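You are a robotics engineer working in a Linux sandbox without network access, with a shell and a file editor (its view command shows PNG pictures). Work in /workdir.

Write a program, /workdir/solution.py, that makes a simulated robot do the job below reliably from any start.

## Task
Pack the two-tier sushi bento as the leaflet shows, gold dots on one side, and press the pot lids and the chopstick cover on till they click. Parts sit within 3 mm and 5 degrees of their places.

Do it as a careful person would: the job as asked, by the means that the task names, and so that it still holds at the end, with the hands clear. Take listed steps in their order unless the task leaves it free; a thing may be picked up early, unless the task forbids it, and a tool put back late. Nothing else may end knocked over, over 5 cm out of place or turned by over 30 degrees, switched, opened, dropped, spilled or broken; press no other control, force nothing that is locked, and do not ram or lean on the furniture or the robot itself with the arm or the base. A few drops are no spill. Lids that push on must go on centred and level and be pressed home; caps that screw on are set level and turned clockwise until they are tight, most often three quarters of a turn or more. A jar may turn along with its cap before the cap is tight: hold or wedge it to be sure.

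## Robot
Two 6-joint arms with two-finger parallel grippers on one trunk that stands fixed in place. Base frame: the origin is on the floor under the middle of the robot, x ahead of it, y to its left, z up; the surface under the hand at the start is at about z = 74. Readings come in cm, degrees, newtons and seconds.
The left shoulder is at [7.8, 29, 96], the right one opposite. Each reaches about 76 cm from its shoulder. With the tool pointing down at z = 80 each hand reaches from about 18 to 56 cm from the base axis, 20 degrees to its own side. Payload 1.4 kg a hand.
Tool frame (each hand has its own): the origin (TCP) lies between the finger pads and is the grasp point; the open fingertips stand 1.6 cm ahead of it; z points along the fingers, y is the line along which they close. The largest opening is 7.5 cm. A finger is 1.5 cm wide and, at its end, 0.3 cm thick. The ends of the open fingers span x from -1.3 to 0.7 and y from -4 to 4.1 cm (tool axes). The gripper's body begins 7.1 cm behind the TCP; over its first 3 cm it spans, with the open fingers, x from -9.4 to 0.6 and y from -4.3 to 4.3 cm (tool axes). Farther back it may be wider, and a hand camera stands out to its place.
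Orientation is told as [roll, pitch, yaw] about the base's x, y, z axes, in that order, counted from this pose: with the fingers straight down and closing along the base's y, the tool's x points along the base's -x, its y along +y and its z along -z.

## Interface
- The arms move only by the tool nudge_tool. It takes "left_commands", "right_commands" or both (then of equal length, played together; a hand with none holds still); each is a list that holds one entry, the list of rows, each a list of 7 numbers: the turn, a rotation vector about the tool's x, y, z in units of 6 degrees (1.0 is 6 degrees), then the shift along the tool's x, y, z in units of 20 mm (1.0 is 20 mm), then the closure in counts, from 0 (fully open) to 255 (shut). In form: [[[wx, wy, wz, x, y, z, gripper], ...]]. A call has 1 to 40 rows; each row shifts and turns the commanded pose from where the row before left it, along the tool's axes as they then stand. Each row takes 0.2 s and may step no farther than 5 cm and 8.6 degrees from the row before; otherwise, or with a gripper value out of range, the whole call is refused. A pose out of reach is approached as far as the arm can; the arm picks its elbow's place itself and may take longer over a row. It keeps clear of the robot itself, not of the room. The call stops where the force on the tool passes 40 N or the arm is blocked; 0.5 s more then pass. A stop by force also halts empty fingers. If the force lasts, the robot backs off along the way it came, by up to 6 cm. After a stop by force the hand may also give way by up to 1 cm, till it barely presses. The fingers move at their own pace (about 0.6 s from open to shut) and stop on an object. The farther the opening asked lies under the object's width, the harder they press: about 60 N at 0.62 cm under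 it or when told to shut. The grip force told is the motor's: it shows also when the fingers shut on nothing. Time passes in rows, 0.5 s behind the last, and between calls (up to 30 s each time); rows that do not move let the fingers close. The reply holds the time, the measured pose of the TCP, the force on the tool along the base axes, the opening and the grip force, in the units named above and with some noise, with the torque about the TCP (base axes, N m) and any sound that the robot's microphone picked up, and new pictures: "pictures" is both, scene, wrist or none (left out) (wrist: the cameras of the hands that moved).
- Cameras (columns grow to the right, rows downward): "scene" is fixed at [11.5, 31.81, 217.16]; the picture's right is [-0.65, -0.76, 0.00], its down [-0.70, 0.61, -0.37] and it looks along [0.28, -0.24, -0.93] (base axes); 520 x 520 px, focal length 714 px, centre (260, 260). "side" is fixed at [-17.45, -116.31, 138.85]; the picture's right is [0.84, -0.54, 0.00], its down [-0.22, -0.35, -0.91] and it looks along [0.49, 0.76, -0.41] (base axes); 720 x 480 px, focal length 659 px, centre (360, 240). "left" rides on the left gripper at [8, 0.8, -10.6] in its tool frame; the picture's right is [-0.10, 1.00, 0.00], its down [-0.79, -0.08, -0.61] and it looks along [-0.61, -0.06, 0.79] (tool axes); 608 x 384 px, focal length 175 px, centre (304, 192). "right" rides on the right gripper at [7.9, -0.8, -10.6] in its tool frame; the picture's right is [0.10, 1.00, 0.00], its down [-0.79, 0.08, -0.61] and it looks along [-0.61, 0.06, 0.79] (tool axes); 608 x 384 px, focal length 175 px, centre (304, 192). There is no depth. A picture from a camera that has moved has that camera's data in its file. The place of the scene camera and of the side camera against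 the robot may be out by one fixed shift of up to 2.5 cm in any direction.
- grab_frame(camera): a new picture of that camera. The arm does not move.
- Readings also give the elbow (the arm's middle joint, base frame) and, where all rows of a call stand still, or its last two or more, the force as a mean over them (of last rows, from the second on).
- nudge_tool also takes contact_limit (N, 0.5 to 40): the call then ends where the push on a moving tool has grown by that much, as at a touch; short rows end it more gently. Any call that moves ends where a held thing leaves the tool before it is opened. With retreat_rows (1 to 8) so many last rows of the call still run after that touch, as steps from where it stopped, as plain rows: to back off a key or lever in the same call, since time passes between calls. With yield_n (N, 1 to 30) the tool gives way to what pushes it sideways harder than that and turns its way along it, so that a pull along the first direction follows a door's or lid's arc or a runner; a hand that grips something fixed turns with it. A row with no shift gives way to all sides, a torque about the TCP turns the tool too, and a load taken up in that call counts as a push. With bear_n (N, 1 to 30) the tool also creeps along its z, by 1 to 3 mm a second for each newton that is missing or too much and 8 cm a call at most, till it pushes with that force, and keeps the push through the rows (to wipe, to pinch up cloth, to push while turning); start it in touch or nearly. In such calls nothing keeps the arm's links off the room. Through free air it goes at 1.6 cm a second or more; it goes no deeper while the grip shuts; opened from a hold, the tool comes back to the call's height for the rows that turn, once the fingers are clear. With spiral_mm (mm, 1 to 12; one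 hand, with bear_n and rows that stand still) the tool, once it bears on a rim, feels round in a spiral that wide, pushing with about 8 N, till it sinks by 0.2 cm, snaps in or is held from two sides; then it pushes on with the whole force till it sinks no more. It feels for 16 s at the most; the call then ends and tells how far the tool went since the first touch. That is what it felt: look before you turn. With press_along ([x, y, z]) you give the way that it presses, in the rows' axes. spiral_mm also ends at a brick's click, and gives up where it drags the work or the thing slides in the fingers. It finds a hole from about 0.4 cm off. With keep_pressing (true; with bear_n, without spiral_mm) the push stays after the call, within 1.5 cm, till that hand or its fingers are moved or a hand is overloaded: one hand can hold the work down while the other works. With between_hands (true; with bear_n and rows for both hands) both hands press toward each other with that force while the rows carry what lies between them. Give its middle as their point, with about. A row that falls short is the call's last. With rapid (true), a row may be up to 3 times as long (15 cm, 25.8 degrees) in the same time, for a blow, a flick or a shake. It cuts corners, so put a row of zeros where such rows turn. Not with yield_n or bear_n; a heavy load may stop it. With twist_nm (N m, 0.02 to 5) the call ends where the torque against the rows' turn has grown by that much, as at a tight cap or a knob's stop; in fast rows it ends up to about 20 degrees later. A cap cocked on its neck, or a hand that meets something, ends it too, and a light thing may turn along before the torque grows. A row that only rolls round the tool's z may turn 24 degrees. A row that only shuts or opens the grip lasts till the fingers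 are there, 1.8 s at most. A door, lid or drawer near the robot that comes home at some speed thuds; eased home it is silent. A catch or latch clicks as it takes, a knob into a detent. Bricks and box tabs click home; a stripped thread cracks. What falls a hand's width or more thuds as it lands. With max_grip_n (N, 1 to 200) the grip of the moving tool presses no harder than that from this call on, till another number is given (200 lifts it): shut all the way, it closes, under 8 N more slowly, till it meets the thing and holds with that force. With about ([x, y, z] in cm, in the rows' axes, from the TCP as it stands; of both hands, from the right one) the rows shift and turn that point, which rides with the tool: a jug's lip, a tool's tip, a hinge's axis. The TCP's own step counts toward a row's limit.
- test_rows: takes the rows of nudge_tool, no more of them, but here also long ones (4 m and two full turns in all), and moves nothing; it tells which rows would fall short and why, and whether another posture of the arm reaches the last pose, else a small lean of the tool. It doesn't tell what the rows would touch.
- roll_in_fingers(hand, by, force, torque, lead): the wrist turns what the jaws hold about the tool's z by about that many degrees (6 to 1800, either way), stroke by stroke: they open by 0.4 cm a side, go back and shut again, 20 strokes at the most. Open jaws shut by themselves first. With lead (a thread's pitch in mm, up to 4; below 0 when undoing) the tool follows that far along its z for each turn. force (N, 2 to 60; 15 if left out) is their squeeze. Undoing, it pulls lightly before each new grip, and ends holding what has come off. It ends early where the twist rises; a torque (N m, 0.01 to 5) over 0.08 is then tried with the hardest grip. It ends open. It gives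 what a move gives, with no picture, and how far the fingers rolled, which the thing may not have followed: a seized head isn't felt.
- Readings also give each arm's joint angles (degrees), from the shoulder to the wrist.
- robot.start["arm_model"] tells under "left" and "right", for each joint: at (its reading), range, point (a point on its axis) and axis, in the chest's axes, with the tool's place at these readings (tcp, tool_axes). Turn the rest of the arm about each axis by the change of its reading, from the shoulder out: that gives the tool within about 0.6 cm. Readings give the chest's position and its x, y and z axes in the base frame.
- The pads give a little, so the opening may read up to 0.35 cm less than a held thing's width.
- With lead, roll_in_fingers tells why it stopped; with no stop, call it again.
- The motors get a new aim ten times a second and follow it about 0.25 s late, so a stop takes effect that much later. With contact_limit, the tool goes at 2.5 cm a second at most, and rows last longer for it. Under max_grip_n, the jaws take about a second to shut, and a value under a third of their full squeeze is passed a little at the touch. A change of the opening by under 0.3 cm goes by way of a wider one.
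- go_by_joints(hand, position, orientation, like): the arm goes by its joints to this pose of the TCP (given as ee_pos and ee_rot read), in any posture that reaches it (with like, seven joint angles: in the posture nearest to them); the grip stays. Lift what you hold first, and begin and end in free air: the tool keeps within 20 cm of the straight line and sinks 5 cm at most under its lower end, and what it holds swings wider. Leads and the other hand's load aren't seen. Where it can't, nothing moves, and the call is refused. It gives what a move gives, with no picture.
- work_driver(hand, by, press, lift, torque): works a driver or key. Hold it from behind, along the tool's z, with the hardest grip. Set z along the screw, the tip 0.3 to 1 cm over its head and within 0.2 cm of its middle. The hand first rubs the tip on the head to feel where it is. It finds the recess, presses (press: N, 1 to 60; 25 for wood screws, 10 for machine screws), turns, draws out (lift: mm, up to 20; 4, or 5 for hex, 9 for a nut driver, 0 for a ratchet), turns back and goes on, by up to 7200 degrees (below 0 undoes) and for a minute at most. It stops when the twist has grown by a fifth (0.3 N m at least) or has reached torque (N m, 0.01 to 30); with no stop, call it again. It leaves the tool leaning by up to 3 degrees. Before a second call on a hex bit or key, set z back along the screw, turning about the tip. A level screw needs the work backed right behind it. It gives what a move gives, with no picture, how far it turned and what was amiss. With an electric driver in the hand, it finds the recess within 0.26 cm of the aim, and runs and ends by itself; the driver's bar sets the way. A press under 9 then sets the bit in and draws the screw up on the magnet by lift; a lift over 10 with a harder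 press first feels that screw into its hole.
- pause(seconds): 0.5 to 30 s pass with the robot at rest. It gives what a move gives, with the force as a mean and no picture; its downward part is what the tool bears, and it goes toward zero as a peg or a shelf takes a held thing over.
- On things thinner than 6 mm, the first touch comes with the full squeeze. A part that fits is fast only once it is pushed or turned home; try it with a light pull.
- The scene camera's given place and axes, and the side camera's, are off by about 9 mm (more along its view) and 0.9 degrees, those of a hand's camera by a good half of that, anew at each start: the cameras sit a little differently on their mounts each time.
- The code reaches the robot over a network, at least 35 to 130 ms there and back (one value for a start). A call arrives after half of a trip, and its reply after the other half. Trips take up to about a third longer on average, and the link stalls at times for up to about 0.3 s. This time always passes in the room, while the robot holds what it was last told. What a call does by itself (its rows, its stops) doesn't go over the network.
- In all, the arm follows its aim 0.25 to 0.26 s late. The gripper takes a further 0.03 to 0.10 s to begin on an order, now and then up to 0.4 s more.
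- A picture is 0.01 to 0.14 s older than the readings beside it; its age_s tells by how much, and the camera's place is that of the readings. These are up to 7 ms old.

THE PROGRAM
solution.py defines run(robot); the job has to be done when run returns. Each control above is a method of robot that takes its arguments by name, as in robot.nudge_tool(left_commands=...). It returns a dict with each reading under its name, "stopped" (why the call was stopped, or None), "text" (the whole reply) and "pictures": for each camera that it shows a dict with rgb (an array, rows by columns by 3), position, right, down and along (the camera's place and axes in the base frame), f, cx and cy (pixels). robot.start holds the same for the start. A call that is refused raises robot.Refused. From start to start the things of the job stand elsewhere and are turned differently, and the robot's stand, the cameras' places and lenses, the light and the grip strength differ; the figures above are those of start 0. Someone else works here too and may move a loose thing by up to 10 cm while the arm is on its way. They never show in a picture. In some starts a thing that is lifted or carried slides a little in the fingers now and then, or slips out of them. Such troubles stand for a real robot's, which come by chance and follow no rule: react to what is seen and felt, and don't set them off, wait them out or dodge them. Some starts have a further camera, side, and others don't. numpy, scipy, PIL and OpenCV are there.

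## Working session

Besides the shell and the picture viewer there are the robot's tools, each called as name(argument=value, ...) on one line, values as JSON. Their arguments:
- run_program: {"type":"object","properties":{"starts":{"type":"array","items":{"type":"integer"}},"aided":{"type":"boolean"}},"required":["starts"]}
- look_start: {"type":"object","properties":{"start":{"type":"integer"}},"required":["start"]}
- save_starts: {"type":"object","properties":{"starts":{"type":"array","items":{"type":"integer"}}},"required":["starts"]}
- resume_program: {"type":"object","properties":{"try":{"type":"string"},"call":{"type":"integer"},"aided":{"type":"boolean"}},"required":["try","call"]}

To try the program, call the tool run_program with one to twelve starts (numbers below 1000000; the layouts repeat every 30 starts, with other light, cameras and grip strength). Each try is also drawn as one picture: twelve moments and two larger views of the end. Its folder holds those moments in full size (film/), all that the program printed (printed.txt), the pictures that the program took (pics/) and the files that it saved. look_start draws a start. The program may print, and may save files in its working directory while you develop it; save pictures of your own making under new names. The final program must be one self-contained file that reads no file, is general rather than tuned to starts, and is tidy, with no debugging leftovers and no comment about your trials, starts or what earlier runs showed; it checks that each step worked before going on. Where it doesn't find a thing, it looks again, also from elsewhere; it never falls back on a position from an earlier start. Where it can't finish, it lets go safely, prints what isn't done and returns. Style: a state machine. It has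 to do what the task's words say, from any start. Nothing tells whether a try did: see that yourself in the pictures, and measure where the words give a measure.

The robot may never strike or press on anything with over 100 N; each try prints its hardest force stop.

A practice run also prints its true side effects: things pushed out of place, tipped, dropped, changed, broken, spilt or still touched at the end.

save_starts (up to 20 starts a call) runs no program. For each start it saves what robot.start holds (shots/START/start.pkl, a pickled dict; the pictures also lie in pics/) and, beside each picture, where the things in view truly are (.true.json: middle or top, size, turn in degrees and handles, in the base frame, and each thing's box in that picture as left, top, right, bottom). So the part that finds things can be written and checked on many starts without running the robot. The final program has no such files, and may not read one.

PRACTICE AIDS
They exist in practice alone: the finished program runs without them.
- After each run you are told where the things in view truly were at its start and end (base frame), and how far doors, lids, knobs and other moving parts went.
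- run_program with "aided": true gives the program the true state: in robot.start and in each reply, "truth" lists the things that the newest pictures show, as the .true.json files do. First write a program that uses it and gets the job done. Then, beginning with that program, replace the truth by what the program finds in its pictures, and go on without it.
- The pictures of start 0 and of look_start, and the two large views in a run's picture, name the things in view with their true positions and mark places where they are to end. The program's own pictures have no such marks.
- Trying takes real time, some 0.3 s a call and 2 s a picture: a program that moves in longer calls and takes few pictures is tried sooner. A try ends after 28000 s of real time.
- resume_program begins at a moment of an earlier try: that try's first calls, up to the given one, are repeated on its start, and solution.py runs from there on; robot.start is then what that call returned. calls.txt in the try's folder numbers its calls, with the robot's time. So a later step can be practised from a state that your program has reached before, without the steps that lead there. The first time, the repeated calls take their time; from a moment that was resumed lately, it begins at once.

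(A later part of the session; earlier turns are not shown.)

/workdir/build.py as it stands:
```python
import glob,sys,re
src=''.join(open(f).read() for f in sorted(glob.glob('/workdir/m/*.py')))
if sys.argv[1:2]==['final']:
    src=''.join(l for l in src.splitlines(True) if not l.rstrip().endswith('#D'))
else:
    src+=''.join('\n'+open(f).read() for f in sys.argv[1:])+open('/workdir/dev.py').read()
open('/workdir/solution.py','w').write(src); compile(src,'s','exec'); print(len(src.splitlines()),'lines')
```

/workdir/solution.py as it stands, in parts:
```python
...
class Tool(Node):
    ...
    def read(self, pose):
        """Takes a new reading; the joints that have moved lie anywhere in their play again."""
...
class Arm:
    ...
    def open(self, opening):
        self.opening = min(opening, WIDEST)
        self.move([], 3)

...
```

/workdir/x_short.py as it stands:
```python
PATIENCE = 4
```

```bash
cd /workdir && cat m/b_parts.py
```

```text
# ---------------------------------------------------------------------------------------- parts

# An outline is a solid whose silhouette shows these colours inside, between two heights; a picture's
# edges may lie off it by about so many pixels. With facing, it shows to that side only.
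Outline = namedtuple('Outline', 'solid colours low high bias facing', defaults=(-99, 99, 0.2, None))
# A patch is a piece of a part's ground plan, less a hole, that shows these colours at these
# heights (or, if not wanted, does not).
Patch = namedtuple('Patch', 'colours heights area hole wanted', defaults=(None, True))
# A mark is some points that show these colours, unless the part is turned round; they face this way.
Mark = namedtuple('Mark', 'colours points facing')

WIDEST, FINGERTIP = 7.5, 1.6
# The hand's pitch, and how far it leans aside to keep clear of something as it takes a part.
SLANTS = [(pitch, 0) for pitch in (15, 5, 25, -5, 33, 40, 46, 50, -15, -25, -35)] + [(5, -7), (5, 7), (5, -12), (5, 12)]


class Grasp(namedtuple('Grasp', 'pose width cost rough lean', defaults=(False, 0))):
    """The tool's pose in the frame of the held part, the part's width there and how unwelcome the grasp
    is. A rough one only serves to bring the part nearer."""

    def reaching(self):
        """The grasp as it is before the fingers shut and right the part."""
        return self._replace(pose=self.pose @ turn('x', self.lean))

    def basis(self, part):
        """The pose of a part that the grasp goes by: a rough one takes a leaning part as if it stood level."""
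        pose, half = part.world(), part.kind.height / 2
        return upright(*(pose @ shift(z=half))[:3, 3], yaw_of(pose)) @ shift(z=-half) if self.rough else pose


def pinches(width, headings, points, cost=0.0):
    """The grasps with the fingertips 1 cm past one of the points, the first of which is the best. The
    hand's heading is across the line along which it closes."""
    return [Grasp(upright(*point, heading) @ turn('y', -pitch) @ DOWN @ shift(z=1 - FINGERTIP), width,
                  cost + 0.08 * math.dist(point, points[0]) ** 2 + ((pitch - 12) / 28) ** 2 + abs(lean), False, lean)
            for point in points for heading in headings for pitch, lean in SLANTS]


def stretch(width, tips, pitch, cost, spin=0, swivel=0):
    """A rough grasp with the hand held low and its fingertips at this point, for the end of the arm's reach."""
    pose = shift(*tips) @ turn('y', -pitch) @ turn('z', spin) @ turn('y', swivel) @ DOWN @ shift(z=-FINGERTIP)
    return Grasp(pose, width, cost, True)


def round_grasps(width, height):
    far = [(0.5, 1.15, 52, 3), (0.4, 1.6, 55, 4)]
    return pinches(width, [0], [(0, 0, height)]) + [stretch(width, (x, 0, z), pitch, cost) for x, z, pitch, cost in far]


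class Kind:
    """What a part looks like and how it is held. Its origin is the middle of its underside; period is
    the turn that leaves it as it was, 0 for a round part; squeeze is the grip force for it. The fingertips
    can drag it by the spots on its top; for a small part, their x counts away from the arm."""

    def __init__(self, name, period, blocks, outlines, patches, grasps=(), squeeze=15, mark=None, spots=()):
        self.name, self.period, self.blocks, self.outlines, self.patches = name, period, blocks, outlines, patches
        self.grasps, self.squeeze, self.mark, self.spots = sorted(grasps, key=lambda grasp: grasp.cost), squeeze, mark, spots
        self.body = Body(blocks)
        self.hull = Body([Solid(self.body.corners)])
        self.plan = self.body.corners[ConvexHull(self.body.corners[:, :2]).vertices, :2]
        self.radius, self.height = norm(self.plan).max(), self.body.high[2]
        self.large = self.radius > 9 and np.ptp(self.plan[:, 1]) > 3
        self.turns = turn('z', np.arange(0, 360, period or 15))


def nearest_turn(period, seat, pose):
    """The seat, turned by whole periods to be as near as may be to the pose."""
    angle = yaw_of(inverse(seat) @ pose)
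    return seat @ turn('z', angle - wrap(angle, period) if period else angle)


BLACK, RED, WOOD = ('black', 'glare'), ('red', 'pink'), ('table', 'bamboo', 'rice')
RICE, WRAP = ('rice', 'cream', 'bamboo', 'white'), ('cream', 'rice', 'bamboo', 'carrot', 'avocado')
TIER_PLAN = rounded(rectangle(19.8, 13.3), 0.1, 8)
WALL, FLOOR, FOOT, TIER_HEIGHT = 0.25, 0.4, 0.6, 4.2
SLOT_X, CELL_X, ROW_Y = 3.25, 6.5, 2.8
PLATE_TOP, CRADLE_BED, CRADLE_Y = 1.0, 1.65, 1.15


def plain(colours, plan, heights):
    """The patches of a part of one colour."""
    return [Patch(colours, heights, plan), Patch(colours, heights, rounded(plan, 1.2), rounded(plan, 0.2), False)]


def tier_kind(name, colours, base, slots):
    top, middle = base + TIER_HEIGHT, base + TIER_HEIGHT / 2 + 0.05
    blocks = [prism(rectangle(20, WALL, y=side * (6.75 - WALL / 2)), base, top) for side in (-1, 1)]
    blocks += [prism(rectangle(WALL, 13.5, x=side * (10 - WALL / 2)), base, top) for side in (-1, 1)]
    blocks.append(prism(rectangle(19.3, 12.8), 0, base + FLOOR))
    blocks += [prism(rectangle(0.9, 0.6, x, y), base, base + 3.2) for x in slots for y in (-6.25, 6.25)]
    side = shift(0, -6.75, middle) @ turn('x', 90)
    outlines = [Outline(prism(rounded(rectangle(19.7, 13.2), 0.1, 8), base, top - 0.08), colours, top - 0.15),
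                Outline(moved(prism(circle(0.87), 0, 0.06), side), ('gold',), facing=side[:3, 2])]
    if colours is RED:
        outlines.append(Outline(prism(rounded(rectangle(19.5, 13.0), 0.15, 8), base, top), RED, high=base + 0.1, bias=1.0))
    grasps = []
    for sign in (-1, 1):
        grasps += pinches(WALL, (0, 180), [(x, sign * 6.62, top - 1) for x in (0, -2, 2, -5, 5, -7, 7)])
        grasps += pinches(WALL, (90, 270), [(sign * 9.87, y, top - 1) for y in (0, -2, 2, -4, 4)], 0.5)
    dot = Mark(('gold',), place(side, np.c_[circle(0.4, corners=8), np.zeros(8)]), side[:3, 2])
    return Kind(name, 360, blocks, outlines, plain(colours, TIER_PLAN, (base, top)), grasps, 45, dot)


def lid_kind():
    plate = prism(TIER_PLAN, FOOT, PLATE_TOP)
    blocks = [plate, prism(rectangle(19.3, 12.8), 0, FOOT)]
    for side in (-1, 1):
        blocks.append(prism(rectangle(0.3, 4.0, x=side * 8.9), PLATE_TOP, 2.5))
        blocks += [prism(rectangle(1.4, width, side * 6.0, y), PLATE_TOP, 2.5)
                   for y, width in ((-1.85, 0.3), (0, 1.2), (1.85, 0.3))]
    grasps = pinches(4.0, [180], [(6.0, 0, 2.2)]) + pinches(0.3, (90, 270), [(8.9, 0, 2.2)], 0.5)
    return Kind('lid', 180, blocks, [Outline(plate, BLACK, PLATE_TOP - 0.1)], plain(BLACK, TIER_PLAN, (PLATE_TOP,)),
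                grasps, 45)


def cover_kind():
    plan = rectangle(19, 4.7)
    body = prism(plan, 0, 1.8)
    grasps = pinches(4.7, [0], [(x, 0, 1.5) for x in (0, -2, 2, -4, 4, -6, 6)])
    outlines = [Outline(body, RED, 1.7), Outline(body, RED, high=0.1, bias=0.7)]
    return Kind('chopstick cover', 180, [body], outlines, plain(RED, plan, (0, 1.8)), grasps, 25,
                spots=[(x, y, 1.8) for y in (0, 1.3, -1.3) for x in (-8.4, 8.4)])


def divider_kind():
    plan = rectangle(12.5, 0.3)
    body = prism(plan, 0, 3.1)
    patches = [Patch(('green',), (1.3, 2.7), plan)]
    grasps = pinches(0.3, [0], [(x, 0, 2.4) for x in (0, -2, 2, -4, 4)])
    return Kind('divider', 180, [body], [Outline(body, ('green',))], patches, grasps, 45)


def maki_kind(filling):
    outlines = [Outline(prism(circle(1.7), 2.64, 2.65), RICE), Outline(prism(circle(1.8), 0, 2.6), ('nori',), high=2.4)]
    patches = [Patch((filling,), (2.6,), circle(0.45)), Patch(RICE, (2.6,), circle(1.5), circle(0.95))]
    return Kind(filling + ' maki', 0, [prism(circle(1.8, corners=12), 0, 2.6)], outlines, patches,
                round_grasps(3.6, 1.8), 8, spots=[(x, 0, 2.6) for x in (1.3, 0.8, 0.3, -0.2)])


def roll_kind():
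    section = circle(1, corners=16) * [1.68, 1.48]
    levels = [(section * scale, side * y) for side in (-1, 1) for y, scale in ((4.2, 1), (4.5, 0.8))]
    body = moved(layers(*levels), shift(z=1.5) @ turn('x', 90))
    grasps = pinches(3.4, [90], [(0, y, 1.6) for y in (0, -1.5, 1.5, -3, 3)])
    for pitch, past, cost in ((20, 0.7, 2), (33, 0.4, 3), (44, 0.12, 5), (53, -0.1, 8)):
        grasps += [stretch(3.3, (past * math.sin(pitch * DEG), y, 1.5 - past * math.cos(pitch * DEG)), pitch,
                           cost + abs(y) / 2 + abs(swivel) / 30, spin, swivel)
                   for y in (0, -2, 2) for spin in (-90, 90) for swivel in (0, -15, 15)]
    return Kind('rice paper roll', 180, [body], [Outline(body, WRAP)], plain(WRAP, rectangle(3.0, 8.6), (1.8,)),
                grasps, 8, spots=[(x, 0, 3.0) for x in (1.6, 0.8, 0.2)])


def ball_kind():
    corners = [[-1.6, -1.5], [1.6, -1.5], [0, 1.5]]
    plan, face, band = rounded(corners, 0.9), rounded(corners, 0.65), rectangle(1.8, 2.0, y=-1.4)
    body = layers((face, 0), (plan, 0.3), (plan, 2.3), (face, 2.6))
    outlines = [Outline(body, ('rice', 'cream'), 0.5), Outline(prism(band, 2.6, 2.62), ('nori', 'black'))]
    patches = [Patch(RICE, (2.6,), face, rounded(band, 0.2)), Patch(('nori', 'black'), (2.6,), rectangle(1.4, 1.5, y=-1.3))]
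    grasps = pinches(4.8, (0, 180), [(0, 0, 1.8)])
    for side in (-1, 1):
        grasps += pinches(4.65, (side * 62, side * 62 + 180), [(side * 0.35, -0.84, 1.8)], 0.5)
    return Kind('rice ball', 360, [prism(rounded(corners, 0.9, 8), 0, 2.6)], outlines, patches, grasps, 8,
                spots=[(0.3, 0, 2.6)])


def chopstick_kind():
    plan = np.array([[-8.5, -0.3], [5.6, -0.3], [8.5, -0.13], [8.5, 0.13], [5.6, 0.3], [-8.5, 0.3]])
    grasps = [grasp for z, cost in ((0.95, 0), (1.3, 1.5))
              for grasp in pinches(0.6, (0, 180), [(x, 0, z) for x in (0, -1, 1)], cost)]
    return Kind('chopstick', 360, [prism(plan, 0, 0.6)], [Outline(prism(plan, 0.59, 0.6), WOOD)],
                plain(WOOD, plan, (0.6,)), grasps, 20)


def pot_kind(name, side, top):
    """The sauce is glossy, so that its colour is sure only from above."""
    plan = circle(1.68)
    outlines = [Outline(prism(plan, 0, 2.2), side, high=2.1), Outline(prism(circle(1.64), 2.18, 2.19), (), bias=0.4)]
    return Kind(name, 0, [prism(circle(1.68, corners=12), 0, 2.2)], outlines, plain(top, plan, (2.2,)),
                round_grasps(3.36, 1.9), spots=[(2.2, 0, 2.2)])


def pot_lid_kind():
    plan = circle(1.95)
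    return Kind('pot lid', 0, [prism(circle(1.95, corners=12), 0, 1.1)], [Outline(prism(plan, 0, 1.1), ('white',), 0.5)],
                plain(('white',), plan, (1.1,)), pinches(3.9, [0], [(0, 0, 1.3)]), 25, spots=[(x, 0, 1.1) for x in (0.8, 0, -0.6)])


def leaflet_kind():
    """The leaflet leans back on a prop; only its margins are plain white."""
    def strip(colours, length, width, x, up, wanted=True):
        return Patch(colours, (max(up, 0) * 0.866,), rectangle(length, width, x, up * 0.5 - 7.5), None, wanted)

    body = Solid(np.array([[x, y, z] for x in (-21.3, 21.3) for y, z in ((-7.5, 0), (7.5, 26.5), (9, 0))]))
    patches = [strip(('white',), 41, 0.5, 0, up) for up in (0.8, 29.2)] + [strip(('white',), 41, 1.0, 0, -2.5, False)]
    patches += [strip(('white',), 1.5, 2.0, x, 4, False) for x in (-23, 23)]
    return Kind('leaflet', 360, [body], [], patches)


BLACK_TIER = tier_kind('black tier', BLACK, 0, (-SLOT_X, SLOT_X))
RED_TIER = tier_kind('red tier', RED, FOOT, (SLOT_X,))
LID, COVER, DIVIDER, CHOPSTICK, LEAFLET = lid_kind(), cover_kind(), divider_kind(), chopstick_kind(), leaflet_kind()
MAKI = {filling: maki_kind(filling) for filling in ('carrot', 'avocado', 'cabbage')}
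ROLL, BALL, POT_LID = roll_kind(), ball_kind(), pot_lid_kind()
CHILLI_POT = pot_kind('chilli pot', ('chilli',), RED + ('chilli',))
PEANUT_POT = pot_kind('peanut pot', ('gold',), ('gold',))


# ------------------------------------------------------------------------------------- the hand

# The edges of a finger as its camera sees them, with y counted outward from the gripping face.
FINGER_BACK = np.array([[0.6, 0.26, 1.62], [0.61, 0.75, -1.19], [0.62, 2.2, -4.66]])
FINGER_FACE = np.array([[0.05, 0.02, 1.52], [-0.52, 0.04, 1.52], [-1.75, 0.02, 0.08], [-4.48, 0.21, -2.88]])


@lru_cache(maxsize=None)
def hand_body(opening):
    """The fingers, the gripper, the wrist and the camera, in the tool's frame."""
    sections = [(-0.55, 0.27, 1.6), (-2.9, 0.75, -1.2), (-6.0, 2.2, -4.7), (-8.0, 2.6, -7.0)]
    blocks = []
    for side in (-1, 1):
        levels = [(rectangle(0.6 - x, thick, (0.6 + x) / 2, side * (opening + thick) / 2), z) for x, thick, z in sections]
        blocks += [layers(*levels[:2]), layers(*levels[1:])]
    half = max(4.3, opening / 2 + 2.6)
    blocks += [box((-9.4, 0.9), (-half, half), (-10.1, -6.9)), prism(circle(3.5, -4.4, corners=6), -17, -10),
               prism(circle(6.5, -4.4, corners=6), -27, -16),
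               layers((rectangle(1.6, 4.0, 8.3), -9.9), (rectangle(3.4, 4.0, 8.7), -11.3), (rectangle(11, 4.0, 4.5), -13.6))]
    return Body(blocks)
```

```bash
cd /workdir && python build.py x_short.py && python -c "import ast;ast.parse(open('solution.py').read())"
```

```text
2435 lines
```

run_program(starts=[0,1,2,4,6,9,11,13,15,16,17,18], aided=true)

```text
start 0: the program ran to its end; ended at 2136 s after 1326 calls; force stops 0; side effects: none; picture: runs/028_start0/film.png
truly, at the start (base frame, cm): black bento tier middle [50.7, -9.5, 76.1], turned -85.0 degrees; red bento tier middle [61.1, -32.9, 76.4], turned -90.0 degrees; bento divider middle [39.4, 24.3, 75.9], turned -81.0 degrees; bento divider middle [42.6, 24.8, 75.9], turned -81.0 degrees; bento divider middle [45.7, 25.3, 75.9], turned -81.0 degrees; carrot maki middle [36.9, 11.5, 75.7], turned 100.0 degrees; carrot maki middle [57.5, 40.9, 75.3], turned 12.0 degrees; avocado maki middle [68.9, 4.6, 75.8], turned -159.0 degrees; avocado maki middle [56.5, 11.7, 75.9], turned 31.0 degrees; cabbage maki middle [60.4, 5.1, 75.9], turned 78.0 degrees; cabbage maki middle [43.2, 40.2, 75.3], turned 171.0 degrees; rice paper roll middle [65.9, 12.6, 76.1], turned -65.0 degrees; rice ball middle [46.1, 9.1, 75.7], turned 106.0 degrees; peanut sauce pot middle [34.2, -35.3, 75.1], turned 86.0 degrees; chilli sauce pot middle [65.1, -51.9, 75.1], turned -126.0 degrees; bento lid middle [44.7, -31.7, 75.2], turned -90.0 degrees
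truly, at the end (base frame, cm): black bento tier middle [50.5, -9.5, 76.1], turned -85.0 degrees; red bento tier middle [50.4, -9.4, 80.0], turned -85.0 degrees; bento divider middle [39.0, 24.5, 75.9], turned -75.0 degrees; bento divider middle [50.3, -6.3, 75.9], turned 5.0 degrees; bento divider middle [50.9, -12.7, 75.9], turned 5.0 degrees; carrot maki middle [52.8, -2.9, 75.7], turned 125.0 degrees; carrot maki middle [47.2, -3.1, 75.7], turned -83.0 degrees; avocado maki middle [53.2, -9.3, 75.7], turned -146.0 degrees; avocado maki middle [47.9, -9.6, 75.7], turned 52.0 degrees; cabbage maki middle [53.9, -15.6, 75.7], turned 125.0 degrees; cabbage maki middle [48.4, -16.1, 75.7], turned 166.0 degrees; rice paper roll middle [65.9, 12.6, 76.1], turned -65.0 degrees; rice ball middle [46.1, 9.1, 75.7], turned 106.0 degrees; peanut sauce pot middle [34.2, -35.3, 75.1], turned 86.0 degrees; chilli sauce pot middle [65.1, -51.9, 75.1], turned -126.0 degrees; bento lid middle [44.7, -31.7, 75.2], turned -90.0 degrees
Not done: divider, chilli pot, peanut pot, pot lid, pot lid, rice paper roll, rice ball, lid, chopstick, chopstick, chopstick cover
Because the divider does not go in

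start 1: the program ran to its end; ended at 3463 s after 2169 calls; force stops 0; side effects: none; picture: runs/028_start1/film.png
truly, at the start (base frame, cm): black bento tier middle [52.4, -19.8, 76.1], turned -87.0 degrees; red bento tier middle [61.4, -43.2, 76.4], turned -88.0 degrees; bento divider middle [38.0, 20.6, 75.9], turned -90.0 degrees; bento divider middle [41.2, 20.6, 75.9], turned -90.0 degrees; bento divider middle [44.4, 20.6, 75.9], turned -90.0 degrees; carrot maki middle [77.8, 9.6, 75.3], turned 16.0 degrees; carrot maki middle [55.6, 31.5, 75.3], turned -49.0 degrees; avocado maki middle [50.1, 4.1, 75.8], turned 178.0 degrees; avocado maki middle [60.7, 9.3, 75.9], turned 47.0 degrees; cabbage maki middle [69.5, 29.2, 75.3], turned -71.0 degrees; cabbage maki middle [73.2, 15.5, 75.3], turned 90.0 degrees; rice paper roll middle [40.9, 8.6, 75.5], turned 89.0 degrees; rice ball middle [38.9, -4.3, 75.8], turned 166.0 degrees; peanut sauce pot middle [34.0, -59.0, 75.1], turned 57.0 degrees; chilli sauce pot middle [44.1, -62.6, 75.1], turned -35.0 degrees; bento lid middle [42.8, -43.0, 75.2], turned -92.0 degrees
truly, at the end (base frame, cm): black bento tier middle [50.3, -19.6, 76.1], turned -79.0 degrees; red bento tier middle [50.4, -19.5, 80.0], turned -79.0 degrees; bento divider middle [51.1, -22.7, 80.1], turned -169.0 degrees; bento divider middle [49.7, -16.5, 75.9], turned -169.0 degrees; bento divider middle [51.0, -22.7, 75.9], turned -169.0 degrees; carrot maki middle [46.3, -13.8, 75.7], turned -125.0 degrees; avocado maki middle [53.1, -19.2, 75.7], turned 52.0 degrees; avocado maki middle [47.5, -20.1, 75.7], turned 26.0 degrees; cabbage maki middle [48.9, -26.4, 75.7], turned 72.0 degrees; cabbage maki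 middle [54.1, -25.4, 75.7], turned -28.0 degrees; rice paper roll middle [49.1, -13.4, 80.1], turned 101.0 degrees; rice ball middle [50.1, -18.7, 79.9], turned -79.0 degrees; peanut sauce pot middle [49.0, -26.4, 79.7], turned 23.0 degrees; chilli sauce pot middle [54.3, -25.3, 79.7], turned -69.0 degrees; bento lid middle [50.4, -19.5, 83.0], turned -79.0 degrees; short chopstick middle [49.4, -19.7, 83.7], turned -79.0 degrees

start 2: the program ran to its end; ended at 2631 s after 1672 calls; force stops 0; side effects: none; picture: runs/028_start2/film.png
truly, at the start (base frame, cm): black bento tier middle [52.9, -24.9, 76.1], turned -90.0 degrees; red bento tier middle [64.2, -48.0, 76.4], turned -84.0 degrees; bento divider middle [37.3, 12.8, 75.9], turned -103.0 degrees; bento divider middle [40.4, 12.1, 75.9], turned -103.0 degrees; bento divider middle [43.6, 11.4, 75.9], turned -103.0 degrees; carrot maki middle [51.2, -10.4, 75.9], turned 5.0 degrees; carrot maki middle [59.1, -8.1, 75.9], turned 33.0 degrees; avocado maki middle [53.5, 21.6, 75.3], turned 156.0 degrees; avocado maki middle [74.1, 17.7, 75.3], turned 60.0 degrees; cabbage maki middle [53.0, 13.2, 75.9], turned 27.0 degrees; cabbage maki middle [69.6, -1.1, 75.3], turned -3.0 degrees; rice paper roll middle [48.5, -1.4, 75.8], turned 56.0 degrees; rice ball middle [36.2, -5.4, 75.6], turned 49.0 degrees; peanut sauce pot middle [39.1, -73.0, 75.1], turned -47.0 degrees; chilli sauce pot middle [60.7, -69.8, 75.1], turned 101.0 degrees; bento lid middle [41.9, -49.9, 75.2], turned -172.0 degrees
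truly, at the end (base frame, cm): black bento tier middle [53.0, -24.8, 76.1], turned -91.0 degrees; red bento tier middle [52.9, -24.9, 80.0], turned -91.0 degrees; bento divider middle [52.8, -28.2, 80.1], turned 179.0 degrees; bento divider middle [52.9, -21.6, 75.9], turned 178.0 degrees; bento divider middle [52.8, -28.1, 75.9], turned 179.0 degrees; carrot maki middle [55.8, -18.6, 75.7], turned 66.0 degrees; carrot maki middle [50.4, -18.5, 75.7], turned 96.0 degrees; avocado maki middle [50.2, -24.8, 75.7], turned -160.0 degrees; cabbage maki middle [50.0, -31.2, 75.7], turned -123.0 degrees; cabbage maki middle [55.7, -31.4, 75.7], turned 43.0 degrees; rice paper roll middle [52.8, -18.6, 80.1], turned 89.0 degrees; rice ball middle [52.7, -24.3, 79.9], turned -93.0 degrees; peanut sauce pot middle [49.8, -31.4, 79.7], turned 104.0 degrees; chilli sauce pot middle [55.4, -31.5, 79.7], turned 39.0 degrees; bento lid middle [52.8, -25.0, 83.0], turned -91.0 degrees; short chopstick middle [51.8, -25.0, 83.7], turned -91.0 degrees

start 4: the program ran to its end; ended at 3386 s after 2127 calls; force stops 0; side effects: none; picture: runs/028_start4/film.png
truly, at the start (base frame, cm): black bento tier middle [46.9, -15.0, 76.1], turned -92.0 degrees; red bento tier middle [56.8, -37.8, 76.4], turned -82.0 degrees; bento divider middle [35.5, 21.1, 75.9], turned -120.0 degrees; bento divider middle [38.3, 19.6, 75.9], turned -120.0 degrees; bento divider middle [41.1, 18.0, 75.9], turned -120.0 degrees; carrot maki middle [52.1, 5.9, 75.9], turned -3.0 degrees; carrot maki middle [45.6, 1.4, 75.7], turned -110.0 degrees; avocado maki middle [62.8, 18.9, 75.7], turned 55.0 degrees; avocado maki middle [29.3, 1.0, 75.3], turned 157.0 degrees; cabbage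 maki middle [49.9, 15.8, 75.9], turned 92.0 degrees; cabbage maki middle [42.5, 31.7, 75.3], turned 145.0 degrees; rice paper roll middle [63.2, 5.0, 75.8], turned -26.0 degrees; rice ball middle [49.5, 22.7, 75.9], turned -78.0 degrees; peanut sauce pot middle [58.4, -53.4, 75.1], turned -78.0 degrees; chilli sauce pot middle [32.1, -54.3, 75.1], turned -137.0 degrees; bento lid middle [39.0, -37.6, 75.2], turned -86.0 degrees
truly, at the end (base frame, cm): black bento tier middle [46.7, -15.0, 76.1], turned -93.0 degrees; red bento tier middle [46.7, -14.9, 80.0], turned -93.0 degrees; bento divider middle [46.7, -18.1, 80.1], turned 178.0 degrees; bento divider middle [46.9, -11.8, 75.9], turned 177.0 degrees; bento divider middle [46.6, -18.2, 75.9], turned 178.0 degrees; carrot maki middle [44.2, -8.3, 75.7], turned -64.0 degrees; carrot maki middle [49.8, -8.9, 75.7], turned -84.0 degrees; avocado maki middle [44.0, -15.0, 75.7], turned 60.0 degrees; avocado maki middle [49.5, -15.3, 75.7], turned -157.0 degrees; cabbage maki middle [49.2, -21.6, 75.7], turned 116.0 degrees; cabbage maki middle [43.5, -21.3, 75.7], turned 150.0 degrees; rice paper roll middle [47.0, -8.7, 80.1], turned -92.0 degrees; rice ball middle [46.7, -14.3, 79.9], turned -93.0 degrees; peanut sauce pot middle [43.8, -21.2, 79.7], turned 54.0 degrees; chilli sauce pot middle [49.2, -21.6, 79.7], turned -5.0 degrees; bento lid middle [46.8, -14.9, 83.0], turned 87.0 degrees

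start 6: the program ran to its end; ended at 2850 s after 1760 calls; force stops 0; side effects: none; picture: runs/028_start6/film.png
truly, at the start (base frame, cm): black bento tier middle [42.5, -15.1, 76.1], turned -84.0 degrees; red bento tier middle [55.8, -51.9, 76.4], turned 107.0 degrees; bento divider middle [28.6, 18.6, 75.9], turned -85.0 degrees; bento divider middle [31.7, 18.9, 75.9], turned -85.0 degrees; bento divider middle [34.9, 19.1, 75.9], turned -85.0 degrees; carrot maki middle [21.7, 2.8, 75.3], turned -60.0 degrees; carrot maki middle [34.7, 1.4, 75.8], turned 101.0 degrees; avocado maki middle [61.9, 24.9, 75.3], turned -35.0 degrees; avocado maki middle [28.9, 34.1, 75.3], turned -46.0 degrees; cabbage maki middle [48.8, 24.6, 75.9], turned -90.0 degrees; cabbage maki middle [71.4, 15.3, 75.3], turned 105.0 degrees; rice paper roll middle [57.6, 0.3, 75.9], turned -137.0 degrees; rice ball middle [49.1, 33.6, 75.3], turned -150.0 degrees; peanut sauce pot middle [22.5, -35.9, 75.1], turned 14.0 degrees; chilli sauce pot middle [26.4, -55.7, 75.1], turned 62.0 degrees; bento lid middle [33.7, -41.5, 75.2], turned -89.0 degrees
truly, at the end (base frame, cm): black bento tier middle [42.5, -15.1, 76.1], turned -84.0 degrees; red bento tier middle [42.6, -15.1, 80.0], turned -84.0 degrees; bento divider middle [43.0, -18.3, 80.1], turned -174.0 degrees; bento divider middle [42.1, -11.9, 75.9], turned -174.0 degrees; bento divider middle [42.9, -18.3, 75.9], turned -174.0 degrees; carrot maki middle [39.1, -9.0, 75.7], turned -96.0 degrees; carrot maki middle [44.6, -8.4, 75.7], turned 153.0 degrees; avocado maki middle [39.8, -15.3, 75.7], turned -129.0 degrees; avocado maki middle [45.2, -14.8, 75.7], turned -89.0 degrees; cabbage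 maki middle [40.4, -21.9, 75.7], turned -114.0 degrees; cabbage maki middle [45.9, -21.3, 75.7], turned 95.0 degrees; rice paper roll middle [41.8, -9.0, 80.1], turned -84.0 degrees; rice ball middle [42.4, -14.6, 79.9], turned -83.0 degrees; peanut sauce pot middle [40.6, -21.9, 79.7], turned -179.0 degrees; chilli sauce pot middle [46.1, -21.1, 79.7], turned -172.0 degrees; bento lid middle [42.6, -15.1, 83.0], turned 96.0 degrees

start 9: the program ran to its end; ended at 3104 s after 1795 calls; force stops 0; side effects: none; picture: runs/028_start9/film.png
truly, at the start (base frame, cm): black bento tier middle [46.7, -28.2, 76.1], turned -93.0 degrees; red bento tier middle [56.0, -54.4, 76.4], turned -85.0 degrees; bento divider middle [32.0, 9.6, 75.9], turned -81.0 degrees; bento divider middle [35.2, 10.1, 75.9], turned -81.0 degrees; bento divider middle [38.3, 10.6, 75.9], turned -81.0 degrees; carrot maki middle [44.8, -11.2, 75.3], turned 138.0 degrees; carrot maki middle [44.9, 15.1, 75.3], turned 137.0 degrees; avocado maki middle [28.1, -15.2, 75.3], turned 3.0 degrees; avocado maki middle [44.0, -3.0, 75.3], turned 77.0 degrees; cabbage maki middle [45.8, 6.7, 75.3], turned 6.0 degrees; cabbage maki middle [66.4, -1.5, 75.7], turned 5.0 degrees; rice paper roll middle [73.8, -1.5, 75.5], turned 32.0 degrees; rice ball middle [31.6, -5.9, 75.7], turned -63.0 degrees; peanut sauce pot middle [42.8, -86.2, 75.1], turned 110.0 degrees; chilli sauce pot middle [42.7, -74.9, 75.1], turned -142.0 degrees; bento lid middle [36.9, -54.3, 75.2], turned -83.0 degrees
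truly, at the end (base frame, cm): black bento tier middle [46.8, -28.3, 76.1], turned -93.0 degrees; red bento tier middle [46.8, -28.4, 80.0], turned -93.0 degrees; bento divider middle [46.6, -31.5, 80.1], turned 178.0 degrees; bento divider middle [46.9, -25.0, 75.9], turned 177.0 degrees; bento divider middle [46.6, -31.5, 75.9], turned 178.0 degrees; carrot maki middle [49.8, -22.1, 75.7], turned -164.0 degrees; carrot maki middle [44.3, -21.7, 75.7], turned 169.0 degrees; avocado maki middle [49.6, -28.4, 75.7], turned 59.0 degrees; avocado maki middle [43.9, -28.2, 75.7], turned 105.0 degrees; cabbage maki middle [43.6, -34.6, 75.7], turned 48.0 degrees; cabbage maki middle [49.3, -35.0, 75.7], turned 22.0 degrees; rice paper roll middle [47.0, -22.1, 80.1], turned 88.0 degrees; rice ball middle [46.8, -27.8, 79.9], turned -93.0 degrees; peanut sauce pot middle [43.7, -34.7, 79.7], turned -131.0 degrees; chilli sauce pot middle [49.4, -35.1, 79.7], turned -38.0 degrees; bento lid middle [46.9, -28.5, 83.0], turned 87.0 degrees
Not done: chopstick cover
Because the chopstick cover is out of reach

start 11: the program ran to its end; ended at 1547 s after 878 calls; force stops 0; side effects: none; picture: runs/028_start11/film.png
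truly, at the start (base frame, cm): black bento tier middle [44.2, -12.5, 76.1], turned -89.0 degrees; red bento tier middle [52.8, -37.3, 76.4], turned -99.0 degrees; bento divider middle [25.4, 28.7, 75.9], turned -105.0 degrees; bento divider middle [28.5, 27.9, 75.9], turned -105.0 degrees; bento divider middle [31.6, 27.0, 75.9], turned -105.0 degrees; carrot maki middle [52.1, 13.8, 75.9], turned -4.0 degrees; carrot maki middle [56.0, 3.7, 75.8], turned 77.0 degrees; avocado maki middle [37.2, 11.3, 75.6], turned 96.0 degrees; avocado maki middle [35.4, 3.9, 75.6], turned 126.0 degrees; cabbage maki middle [48.4, 5.3, 75.9], turned 150.0 degrees; cabbage maki middle [36.3, 37.0, 75.3], turned -20.0 degrees; rice paper roll middle [61.4, 22.0, 75.5], turned 171.0 degrees; rice ball middle [27.9, 9.2, 75.7], turned 53.0 degrees; peanut sauce pot middle [41.6, -57.1, 75.1], turned 28.0 degrees; chilli sauce pot middle [35.3, -48.9, 75.1], turned 123.0 degrees; bento lid middle [31.8, -36.0, 75.2], turned -4.0 degrees
truly, at the end (base frame, cm): black bento tier middle [44.2, -12.4, 76.1], turned -88.0 degrees; red bento tier middle [44.3, -12.3, 80.0], turned -88.0 degrees; bento divider middle [25.5, 28.7, 75.9], turned -105.0 degrees; bento divider middle [44.1, -9.2, 75.9], turned -178.0 degrees; bento divider middle [44.3, -15.6, 75.9], turned -178.0 degrees; carrot maki middle [41.3, -6.0, 75.7], turned -74.0 degrees; carrot maki middle [46.8, -6.0, 75.7], turned 155.0 degrees; avocado maki middle [41.5, -12.6, 75.7], turned 146.0 degrees; avocado maki middle [47.1, -12.4, 75.7], turned 175.0 degrees; cabbage maki middle [47.2, -18.6, 75.7], turned -178.0 degrees; cabbage maki middle [41.8, -19.0, 75.7], turned -24.0 degrees; rice paper roll middle [61.4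, 22.0, 75.5], turned 171.0 degrees; rice ball middle [27.9, 9.2, 75.7], turned 53.0 degrees; peanut sauce pot middle [41.6, -57.1, 75.1], turned 28.0 degrees; chilli sauce pot middle [35.3, -48.9, 75.1], turned 123.0 degrees; bento lid middle [31.8, -36.0, 75.2], turned -4.0 degrees
Not done: divider, chilli pot, peanut pot, pot lid, pot lid, rice paper roll, rice ball, lid, chopstick, chopstick, chopstick cover
Because the right arm stopped: right hand out of reach, approached as far as the arm can

start 13: the program ran to its end; ended at 2430 s after 1526 calls; force stops 0; side effects: none; picture: runs/028_start13/film.png
truly, at the start (base frame, cm): black bento tier middle [47.4, -27.0, 76.1], turned -94.0 degrees; red bento tier middle [58.5, -51.3, 76.4], turned -79.0 degrees; bento divider middle [32.8, 11.0, 75.9], turned -90.0 degrees; bento divider middle [36.0, 11.0, 75.9], turned -90.0 degrees; bento divider middle [39.2, 11.0, 75.9], turned -90.0 degrees; carrot maki middle [45.2, 14.8, 75.6], turned 76.0 degrees; carrot maki middle [60.2, -8.4, 75.9], turned -30.0 degrees; avocado maki middle [59.5, -1.4, 75.9], turned 81.0 degrees; avocado maki middle [53.6, -8.5, 75.9], turned 44.0 degrees; cabbage maki middle [76.0, 5.4, 75.3], turned 22.0 degrees; cabbage maki middle [29.1, -5.0, 75.3], turned -171.0 degrees; rice paper roll middle [28.2, 3.9, 75.5], turned 180.0 degrees; rice ball middle [40.9, -8.4, 75.7], turned -69.0 degrees; peanut sauce pot middle [31.1, -65.9, 75.1], turned -44.0 degrees; chilli sauce pot middle [68.2, -68.5, 75.1], turned 161.0 degrees; bento lid middle [41.6, -49.6, 75.2], turned -90.0 degrees
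truly, at the end (base frame, cm): black bento tier middle [47.4, -27.0, 76.1], turned -94.0 degrees; red bento tier middle [47.5, -27.1, 80.0], turned -94.0 degrees; bento divider middle [47.3, -30.3, 80.1], turned 177.0 degrees; bento divider middle [47.5, -23.8, 75.9], turned 176.0 degrees; bento divider middle [47.1, -30.2, 75.9], turned 176.0 degrees; carrot maki middle [45.1, -20.5, 75.7], turned 114.0 degrees; carrot maki middle [50.6, -20.7, 75.7], turned 27.0 degrees; avocado maki middle [44.6, -27.0, 75.7], turned 157.0 degrees; avocado maki middle [50.1, -27.2, 75.7], turned -54.0 degrees; cabbage maki middle [44.2, -33.2, 75.7], turned -118.0 degrees; cabbage maki middle [49.7, -33.6, 75.7], turned 49.0 degrees; rice paper roll middle [47.7, -20.7, 80.1], turned 86.0 degrees; rice ball middle [47.3, -26.5, 79.9], turned -93.0 degrees; peanut sauce pot middle [44.4, -33.5, 79.7], turned 87.0 degrees; chilli sauce pot middle [50.0, -33.8, 79.7], turned 108.0 degrees; bento lid middle [47.4, -27.2, 83.0], turned 86.0 degrees

start 15: the program ran to its end; ended at 2679 s after 1699 calls; force stops 0; side effects: none; picture: runs/028_start15/film.png
truly, at the start (base frame, cm): black bento tier middle [46.1, -21.1, 76.1], turned -86.0 degrees; red bento tier middle [57.0, -44.0, 76.4], turned -90.0 degrees; bento divider middle [30.5, 15.3, 75.9], turned -83.0 degrees; bento divider middle [33.7, 15.7, 75.9], turned -83.0 degrees; bento divider middle [36.9, 16.1, 75.9], turned -83.0 degrees; carrot maki middle [70.1, 2.4, 75.3], turned 15.0 degrees; carrot maki middle [59.4, 10.9, 75.7], turned -67.0 degrees; avocado maki middle [34.2, -7.8, 75.3], turned -13.0 degrees; avocado maki middle [48.9, 24.1, 75.9], turned 44.0 degrees; cabbage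 maki middle [76.1, 9.1, 75.3], turned -148.0 degrees; cabbage maki middle [43.9, 10.5, 75.9], turned -179.0 degrees; rice paper roll middle [45.7, -2.6, 75.9], turned 8.0 degrees; rice ball middle [33.9, 3.1, 75.8], turned 65.0 degrees; peanut sauce pot middle [50.0, -70.1, 75.1], turned -118.0 degrees; chilli sauce pot middle [28.9, -48.4, 75.1], turned -108.0 degrees; bento lid middle [41.0, -46.7, 75.2], turned -85.0 degrees
truly, at the end (base frame, cm): black bento tier middle [46.2, -21.1, 76.1], turned -86.0 degrees; red bento tier middle [46.2, -21.0, 80.0], turned -86.0 degrees; bento divider middle [46.5, -24.2, 80.1], turned -176.0 degrees; bento divider middle [46.4, -24.2, 75.9], turned -176.0 degrees; bento divider middle [45.9, -17.9, 75.9], turned -176.0 degrees; carrot maki middle [48.5, -14.4, 75.7], turned 68.0 degrees; carrot maki middle [43.0, -14.8, 75.7], turned -30.0 degrees; avocado maki middle [49.0, -20.9, 75.7], turned 49.0 degrees; avocado maki middle [43.3, -21.3, 75.7], turned 63.0 degrees; cabbage maki middle [43.9, -27.8, 75.7], turned -116.0 degrees; cabbage maki middle [49.3, -27.2, 75.7], turned 49.0 degrees; rice paper roll middle [45.7, -14.7, 80.1], turned -86.0 degrees; rice ball middle [46.1, -20.2, 79.9], turned -86.0 degrees; peanut sauce pot middle [43.9, -27.6, 79.7], turned 3.0 degrees; chilli sauce pot middle [49.6, -27.2, 79.7], turned 33.0 degrees; bento lid middle [46.3, -21.0, 83.0], turned 94.0 degrees

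start 16: the program ran to its end; ended at 1138 s after 834 calls; force stops 0; side effects: none; picture: runs/028_start16/film.png
truly, at the start (base frame, cm): black bento tier middle [50.8, -19.5, 76.1], turned -88.0 degrees; red bento tier middle [61.3, -42.9, 76.4], turned -95.0 degrees; bento divider middle [39.9, 20.3, 75.9], turned -91.0 degrees; bento divider middle [43.1, 20.3, 75.9], turned -91.0 degrees; bento divider middle [46.3, 20.2, 75.9], turned -91.0 degrees; carrot maki middle [50.7, 12.6, 75.7], turned 171.0 degrees; carrot maki middle [32.4, 5.8, 75.3], turned 42.0 degrees; avocado maki middle [35.3, -4.8, 75.3], turned -120.0 degrees; avocado maki middle [61.1, 11.6, 75.9], turned -98.0 degrees; cabbage maki middle [48.4, -5.2, 75.3], turned 7.0 degrees; cabbage maki middle [76.3, 19.7, 75.3], turned -64.0 degrees; rice paper roll middle [60.3, 4.9, 76.1], turned -91.0 degrees; rice ball middle [41.4, 5.8, 75.6], turned -1.0 degrees; peanut sauce pot middle [33.0, -52.1, 75.1], turned 93.0 degrees; chilli sauce pot middle [58.5, -66.1, 75.1], turned 38.0 degrees; bento lid middle [44.2, -44.4, 75.2], turned -96.0 degrees
truly, at the end (base frame, cm): black bento tier middle [51.3, -19.4, 76.1], turned -88.0 degrees; red bento tier middle [61.3, -42.9, 76.4], turned -95.0 degrees; bento divider middle [39.3, 20.4, 75.9], turned -92.0 degrees; bento divider middle [42.6, 20.4, 75.9], turned -92.0 degrees; bento divider middle [51.5, -22.6, 75.9], turned -177.0 degrees; carrot maki middle [50.7, 12.6, 75.7], turned 171.0 degrees; carrot maki middle [32.4, 5.8, 75.3], turned 42.0 degrees; avocado maki middle [35.3, -4.8, 75.3], turned -120.0 degrees; avocado maki middle [61.1, 11.6, 75.9], turned -98.0 degrees; cabbage maki middle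 [48.4, -5.2, 75.3], turned 7.0 degrees; cabbage maki middle [76.3, 19.7, 75.3], turned -64.0 degrees; rice paper roll middle [60.3, 4.9, 76.1], turned -91.0 degrees; rice ball middle [41.4, 5.8, 75.6], turned -1.0 degrees; peanut sauce pot middle [33.0, -52.1, 75.1], turned 93.0 degrees; chilli sauce pot middle [58.5, -66.1, 75.1], turned 38.0 degrees; bento lid middle [44.2, -44.4, 75.2], turned -96.0 degrees
Not done: divider, carrot maki, carrot maki, avocado maki, avocado maki, cabbage maki, cabbage maki, red tier, divider, chilli pot, peanut pot, pot lid, pot lid, rice paper roll, rice ball, lid, chopstick, chopstick, chopstick cover
Because the divider does not go in

start 17: the program ran to its end; ended at 2678 s after 1724 calls; force stops 0; side effects: none; picture: runs/028_start17/film.png
truly, at the start (base frame, cm): black bento tier middle [47.3, -31.7, 76.1], turned -94.0 degrees; red bento tier middle [65.7, -62.1, 76.4], turned 95.0 degrees; bento divider middle [31.4, 3.2, 75.9], turned -63.0 degrees; bento divider middle [34.2, 4.7, 75.9], turned -63.0 degrees; bento divider middle [37.1, 6.1, 75.9], turned -63.0 degrees; carrot maki middle [72.3, 3.4, 75.3], turned -16.0 degrees; carrot maki middle [41.5, -5.8, 75.6], turned -80.0 degrees; avocado maki middle [60.7, 2.5, 75.9], turned 104.0 degrees; avocado maki middle [68.9, 13.3, 75.3], turned -148.0 degrees; cabbage maki middle [54.8, 3.7, 75.9], turned 175.0 degrees; cabbage maki middle [44.9, 11.4, 75.6], turned -144.0 degrees; rice paper roll middle [63.0, -9.2, 75.9], turned -39.0 degrees; rice ball middle [40.1, -14.3, 75.8], turned 116.0 degrees; peanut sauce pot middle [32.4, -69.6, 75.1], turned 15.0 degrees; chilli sauce pot middle [32.7, -77.2, 75.1], turned -156.0 degrees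; bento lid middle [39.5, -54.0, 75.2], turned -90.0 degrees
truly, at the end (base frame, cm): black bento tier middle [47.7, -31.7, 76.1], turned -94.0 degrees; red bento tier middle [47.8, -31.6, 80.0], turned -94.0 degrees; bento divider middle [47.6, -34.9, 75.9], turned 176.0 degrees; bento divider middle [48.0, -28.6, 75.9], turned 176.0 degrees; bento divider middle [47.6, -34.9, 80.1], turned 176.0 degrees; carrot maki middle [45.4, -25.2, 75.7], turned -12.0 degrees; carrot maki middle [51.0, -25.6, 75.7], turned -77.0 degrees; avocado maki middle [50.6, -32.0, 75.7], turned 164.0 degrees; avocado maki middle [44.8, -31.4, 75.7], turned 27.0 degrees; cabbage maki middle [50.0, -38.2, 75.7], turned 57.0 degrees; cabbage maki middle [44.6, -38.1, 75.7], turned -119.0 degrees; rice paper roll middle [48.2, -25.2, 80.1], turned -94.0 degrees; rice ball middle [47.7, -31.1, 79.9], turned -95.0 degrees; peanut sauce pot middle [44.6, -37.9, 79.7], turned -35.0 degrees; chilli sauce pot middle [50.2, -38.3, 79.7], turned 169.0 degrees; bento lid middle [47.8, -31.7, 83.0], turned 86.0 degrees

start 18: the program ran to its end; ended at 2635 s after 1598 calls; force stops 0; side effects: none; picture: runs/028_start18/film.png
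truly, at the start (base frame, cm): black bento tier middle [54.5, -13.9, 76.1], turned -91.0 degrees; red bento tier middle [58.3, -42.8, 76.4], turned -94.0 degrees; bento divider middle [39.0, 20.1, 75.9], turned -88.0 degrees; bento divider middle [42.2, 20.3, 75.9], turned -88.0 degrees; bento divider middle [45.4, 20.4, 75.9], turned -88.0 degrees; carrot maki middle [61.8, 0.4, 75.9], turned -43.0 degrees; carrot maki middle [52.9, 13.3, 75.9], turned -66.0 degrees; avocado maki middle [53.5, 4.6, 75.9], turned -180.0 degrees; avocado maki middle [74.6, 22.1, 75.3], turned 50.0 degrees; cabbage maki middle [56.2, 35.0, 75.3], turned -126.0 degrees; cabbage maki middle [57.2, 21.3, 75.9], turned 148.0 degrees; rice paper roll middle [77.1, 13.1, 75.5], turned -173.0 degrees; rice ball middle [41.4, 8.2, 75.8], turned 50.0 degrees; peanut sauce pot middle [42.1, -64.8, 75.1], turned -41.0 degrees; chilli sauce pot middle [40.8, -57.8, 75.1], turned 96.0 degrees; bento lid middle [40.1, -38.3, 75.2], turned -97.0 degrees
truly, at the end (base frame, cm): black bento tier middle [54.5, -13.9, 76.1], turned -91.0 degrees; red bento tier middle [54.6, -13.8, 80.0], turned -91.0 degrees; bento divider middle [54.7, -17.1, 80.1], turned 180.0 degrees; bento divider middle [54.5, -10.8, 75.9], turned 179.0 degrees; bento divider middle [54.5, -17.1, 75.9], turned 180.0 degrees; carrot maki middle [57.3, -7.6, 75.7], turned 16.0 degrees; carrot maki middle [51.8, -7.4, 75.7], turned -29.0 degrees; avocado maki middle [57.1, -13.8, 75.7], turned -152.0 degrees; avocado maki middle [51.8, -14.0, 75.7], turned 82.0 degrees; cabbage maki middle [51.8, -20.3, 75.7], turned -96.0 degrees; cabbage maki middle [57.2, -20.5, 75.7], turned 170.0 degrees; rice paper roll middle [78.3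, 13.5, 75.5], turned -162.0 degrees; rice ball middle [41.4, 8.2, 75.8], turned 50.0 degrees; peanut sauce pot middle [51.8, -20.2, 79.7], turned 93.0 degrees; chilli sauce pot middle [57.4, -20.4, 79.7], turned 49.0 degrees; bento lid middle [40.1, -38.3, 75.2], turned -97.0 degrees
Not done: rice paper roll, rice ball, lid, chopstick, chopstick, chopstick cover
Because the rice paper roll is not where it was
```

```bash
cd /workdir; for k in 0 1 2 4 6 9 11 13 15 16 17 18; do echo "== $k"; grep -h -E "TROUBLE|real time" runs/028_start$k/log.txt | cut -c1-130; done
```

```text
== 0
1038 TROUBLE the divider is not where it was
1047 TROUBLE the divider is not where it was
1148 TROUBLE the divider does not go in
1219 TROUBLE the divider does not go in
1308 TROUBLE the divider does not go in
1326 real time 1795.9004666805267 cpu 125.638496482
== 1
  72 TROUBLE the fingers met something on their way to the divider
 436 TROUBLE the divider does not go in
2169 real time 2812.032074213028 cpu 225.330845366
== 2
1672 real time 2237.756994009018 cpu 184.271422511
== 4
1210 TROUBLE the divider does not go in
1496 TROUBLE the right arm stopped: stopped in row 13 (right hand): the held thing left the tool; the commanded pose is now the me
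1634 TROUBLE the left hand is held back
1639 TROUBLE the rice paper roll is not where it was
2127 real time 2774.25364112854 cpu 245.055206612
== 6
 457 TROUBLE the avocado maki is not where it was
 465 TROUBLE the avocado maki is not where it was
 676 TROUBLE the fingers met something on their way to the cabbage maki
1040 TROUBLE the right arm stopped: right hand out of reach, approached as far as the arm can
1760 real time 2287.11061668396 cpu 165.519196167
== 9
 270 TROUBLE the carrot maki is not where it was
1397 TROUBLE the rice paper roll does not come nearer
1766 TROUBLE the chopstick cover is out of reach
1773 TROUBLE the chopstick cover is out of reach
1780 TROUBLE the chopstick cover is out of reach
1787 TROUBLE the chopstick cover is out of reach
1794 TROUBLE the chopstick cover is out of reach
1795 real time 2528.603047847748 cpu 266.674573924
== 11
 840 TROUBLE the right arm stopped: right hand out of reach, approached as far as the arm can
 849 TROUBLE the right arm stopped: right hand out of reach, approached as far as the arm can
 858 TROUBLE the right arm stopped: right hand out of reach, approached as far as the arm can
 867 TROUBLE the right arm stopped: right hand out of reach, approached as far as the arm can
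 876 TROUBLE the right arm stopped: right hand out of reach, approached as far as the arm can
 878 real time 1302.113653421402 cpu 87.305121766
== 13
1526 real time 1989.6149942874908 cpu 151.007099702
== 15
1122 TROUBLE the peanut pot is not where it was
1699 real time 2223.6828923225403 cpu 162.781839351
== 16
 305 TROUBLE the divider does not go in
 435 TROUBLE the divider does not go in
 555 TROUBLE the divider does not go in
 679 TROUBLE the divider does not go in
 808 TROUBLE the divider does not go in
 834 real time 1224.3934988975525 cpu 65.902272143
== 17
 403 TROUBLE the carrot maki meets something on its way down
 405 TROUBLE the left arm stopped: stopped in row 23 (left hand): the arm was blocked; the commanded pose is now the measured one
1098 TROUBLE the divider does not go in
1724 real time 2227.2446324825287 cpu 153.580857241
== 18
 191 TROUBLE the divider is not where it was
1136 TROUBLE the divider does not go in
1561 TROUBLE the rice paper roll meets something on its way down
1570 TROUBLE the left arm stopped: stopped in row 3 (left hand): the held thing left the tool; the commanded pose is now the measu
1579 TROUBLE the rice paper roll is not where it was
1588 TROUBLE the rice paper roll is not where it was
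1597 TROUBLE the rice paper roll is not where it was
1598 real time 2132.156337738037 cpu 178.302592931
```

```bash
cd /workdir && cat lg.py q8.py sv.py; awk '$1>=150 && $1<=310' runs/028_start16/log.txt | grep -vE "settle|match|rise|swing|route|TRUTH|snap|descend" | cut -c1-200
```

```text
"""python3 lg.py RUN from to [all]: the log between two calls, without the matches of bystanders"""
import sys,re
run,a,b=sys.argv[1],int(sys.argv[2]),int(sys.argv[3])
f=(f'/tmp/rp/{run[1:]}' if run[0]=='r' else f'/workdir/runs/{run}')+'/log.txt'
for l in open(f):
    m=re.match(r' *(\d+) ',l)
    if m and a<=int(m[1])<=b:
        if not sys.argv[4:] and (' match ' in l or 'settle' in l): continue
        if ' 0 0.00 chi 0' in l: continue
        print(re.sub(r' +',' ',l.rstrip())[:170])
import sys,pickle,re,numpy as np
np.set_printoptions(suppress=True,precision=2,linewidth=200)
run=sys.argv[1]; name=sys.argv[2]; side=sys.argv[3]; a,b=int(sys.argv[4]),int(sys.argv[5])
L=pickle.load(open(f'runs/{run}/replies.pkl','rb'))
for n,args,o in L:
    if a<=o['call']<=b:
        t=o.get('truth'); t=(t['things'] if isinstance(t,dict) else t) or []
        p=np.array(o.get(side+'_ee_pos',[0,0,0])); c=[x for x in t if x['name']==name]
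        c=min(c,key=lambda x:np.linalg.norm(np.array(x['centre'])-p)) if c else None
        print(o['call'],p,o.get(side+'_ee_rot'),o.get(side+'_force'),c and (c['centre'],c['yaw'],c['tilt']))
import sys,cv2,numpy as np
from util import grid
run=sys.argv[1]; ims=[cv2.imread((f'/tmp/rp/{run[1:]}' if run[0]=='r' else f'/workdir/runs/{run}')+f'/s{int(n):03d}.jpg')[...,::-1] for n in sys.argv[2:]]
grid("a",ims,1 if len(ims)<2 else 2 if len(ims)<7 else 3,1 if len(ims)<2 else .7 if len(ims)<7 else .5)
 152 width 0.22 0.3 53.6 [ 0.33  0.09  0.32 -0.27  0.29  0.21]
 156 in hand [-0.33  0.   -0.32  0.   -0.29  0.  ]
 156 STATE CARRY 20 divider real 340
 158 STATE SET_DOWN 20 divider real 352
 159   align 4.30: 0.30 5.86 1.4
 168   align 4.30: 0.12 4.24 0.1
 174   seated? [0. 0.] [ 0.14  0.07  3.26 -0.07 -0.21 -0.02] 0
 175   align 3.35: 0.16 3.26 0.2
 188   seated? [0. 0.] [ 0.7   0.17  3.13 -0.01 -1.38  0.24] 0
 190   align 3.35: 0.64 3.74 1.1
 195   align 3.35: 0.14 3.29 0.3
 208   seated? [0. 0.] [ 0.73  0.14  3.04  0.31 -1.81  0.17] 0
 210   align 3.35: 0.70 3.77 1.7
 216   align 3.35: 0.16 3.24 0.3
 229   seated? [0.   0.09] [ 0.69  0.25  3.01  0.3  -1.62 -0.3 ] 0
 232   align 3.35: 0.79 4.17 1.6
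 245   align 3.35: 0.10 3.34 0.1
 254   seated? [ 0.   -0.09] [ 0.7   0.01  3.04  0.31 -1.7  -0.08] 0
 256   align 3.35: 0.57 3.69 1.2
 263   align 3.35: 0.09 3.22 0.2
 276   seated? [0.   0.18] [ 0.72  0.41  3.17  0.1  -1.28 -0.01] 0
 279   align 3.35: 0.86 4.28 1.4
 291   align 3.35: 0.06 3.36 0.4
 303   seated? [ 0.   -0.18] [ 0.5  -0.05  2.96 -0.02 -1.48  0.25] 0
 305 TROUBLE the divider does not go in
 305 STATE RECOVER 20 divider real 638
 309 found divider [ 0.23 38.2  20.04 90.  ]
```

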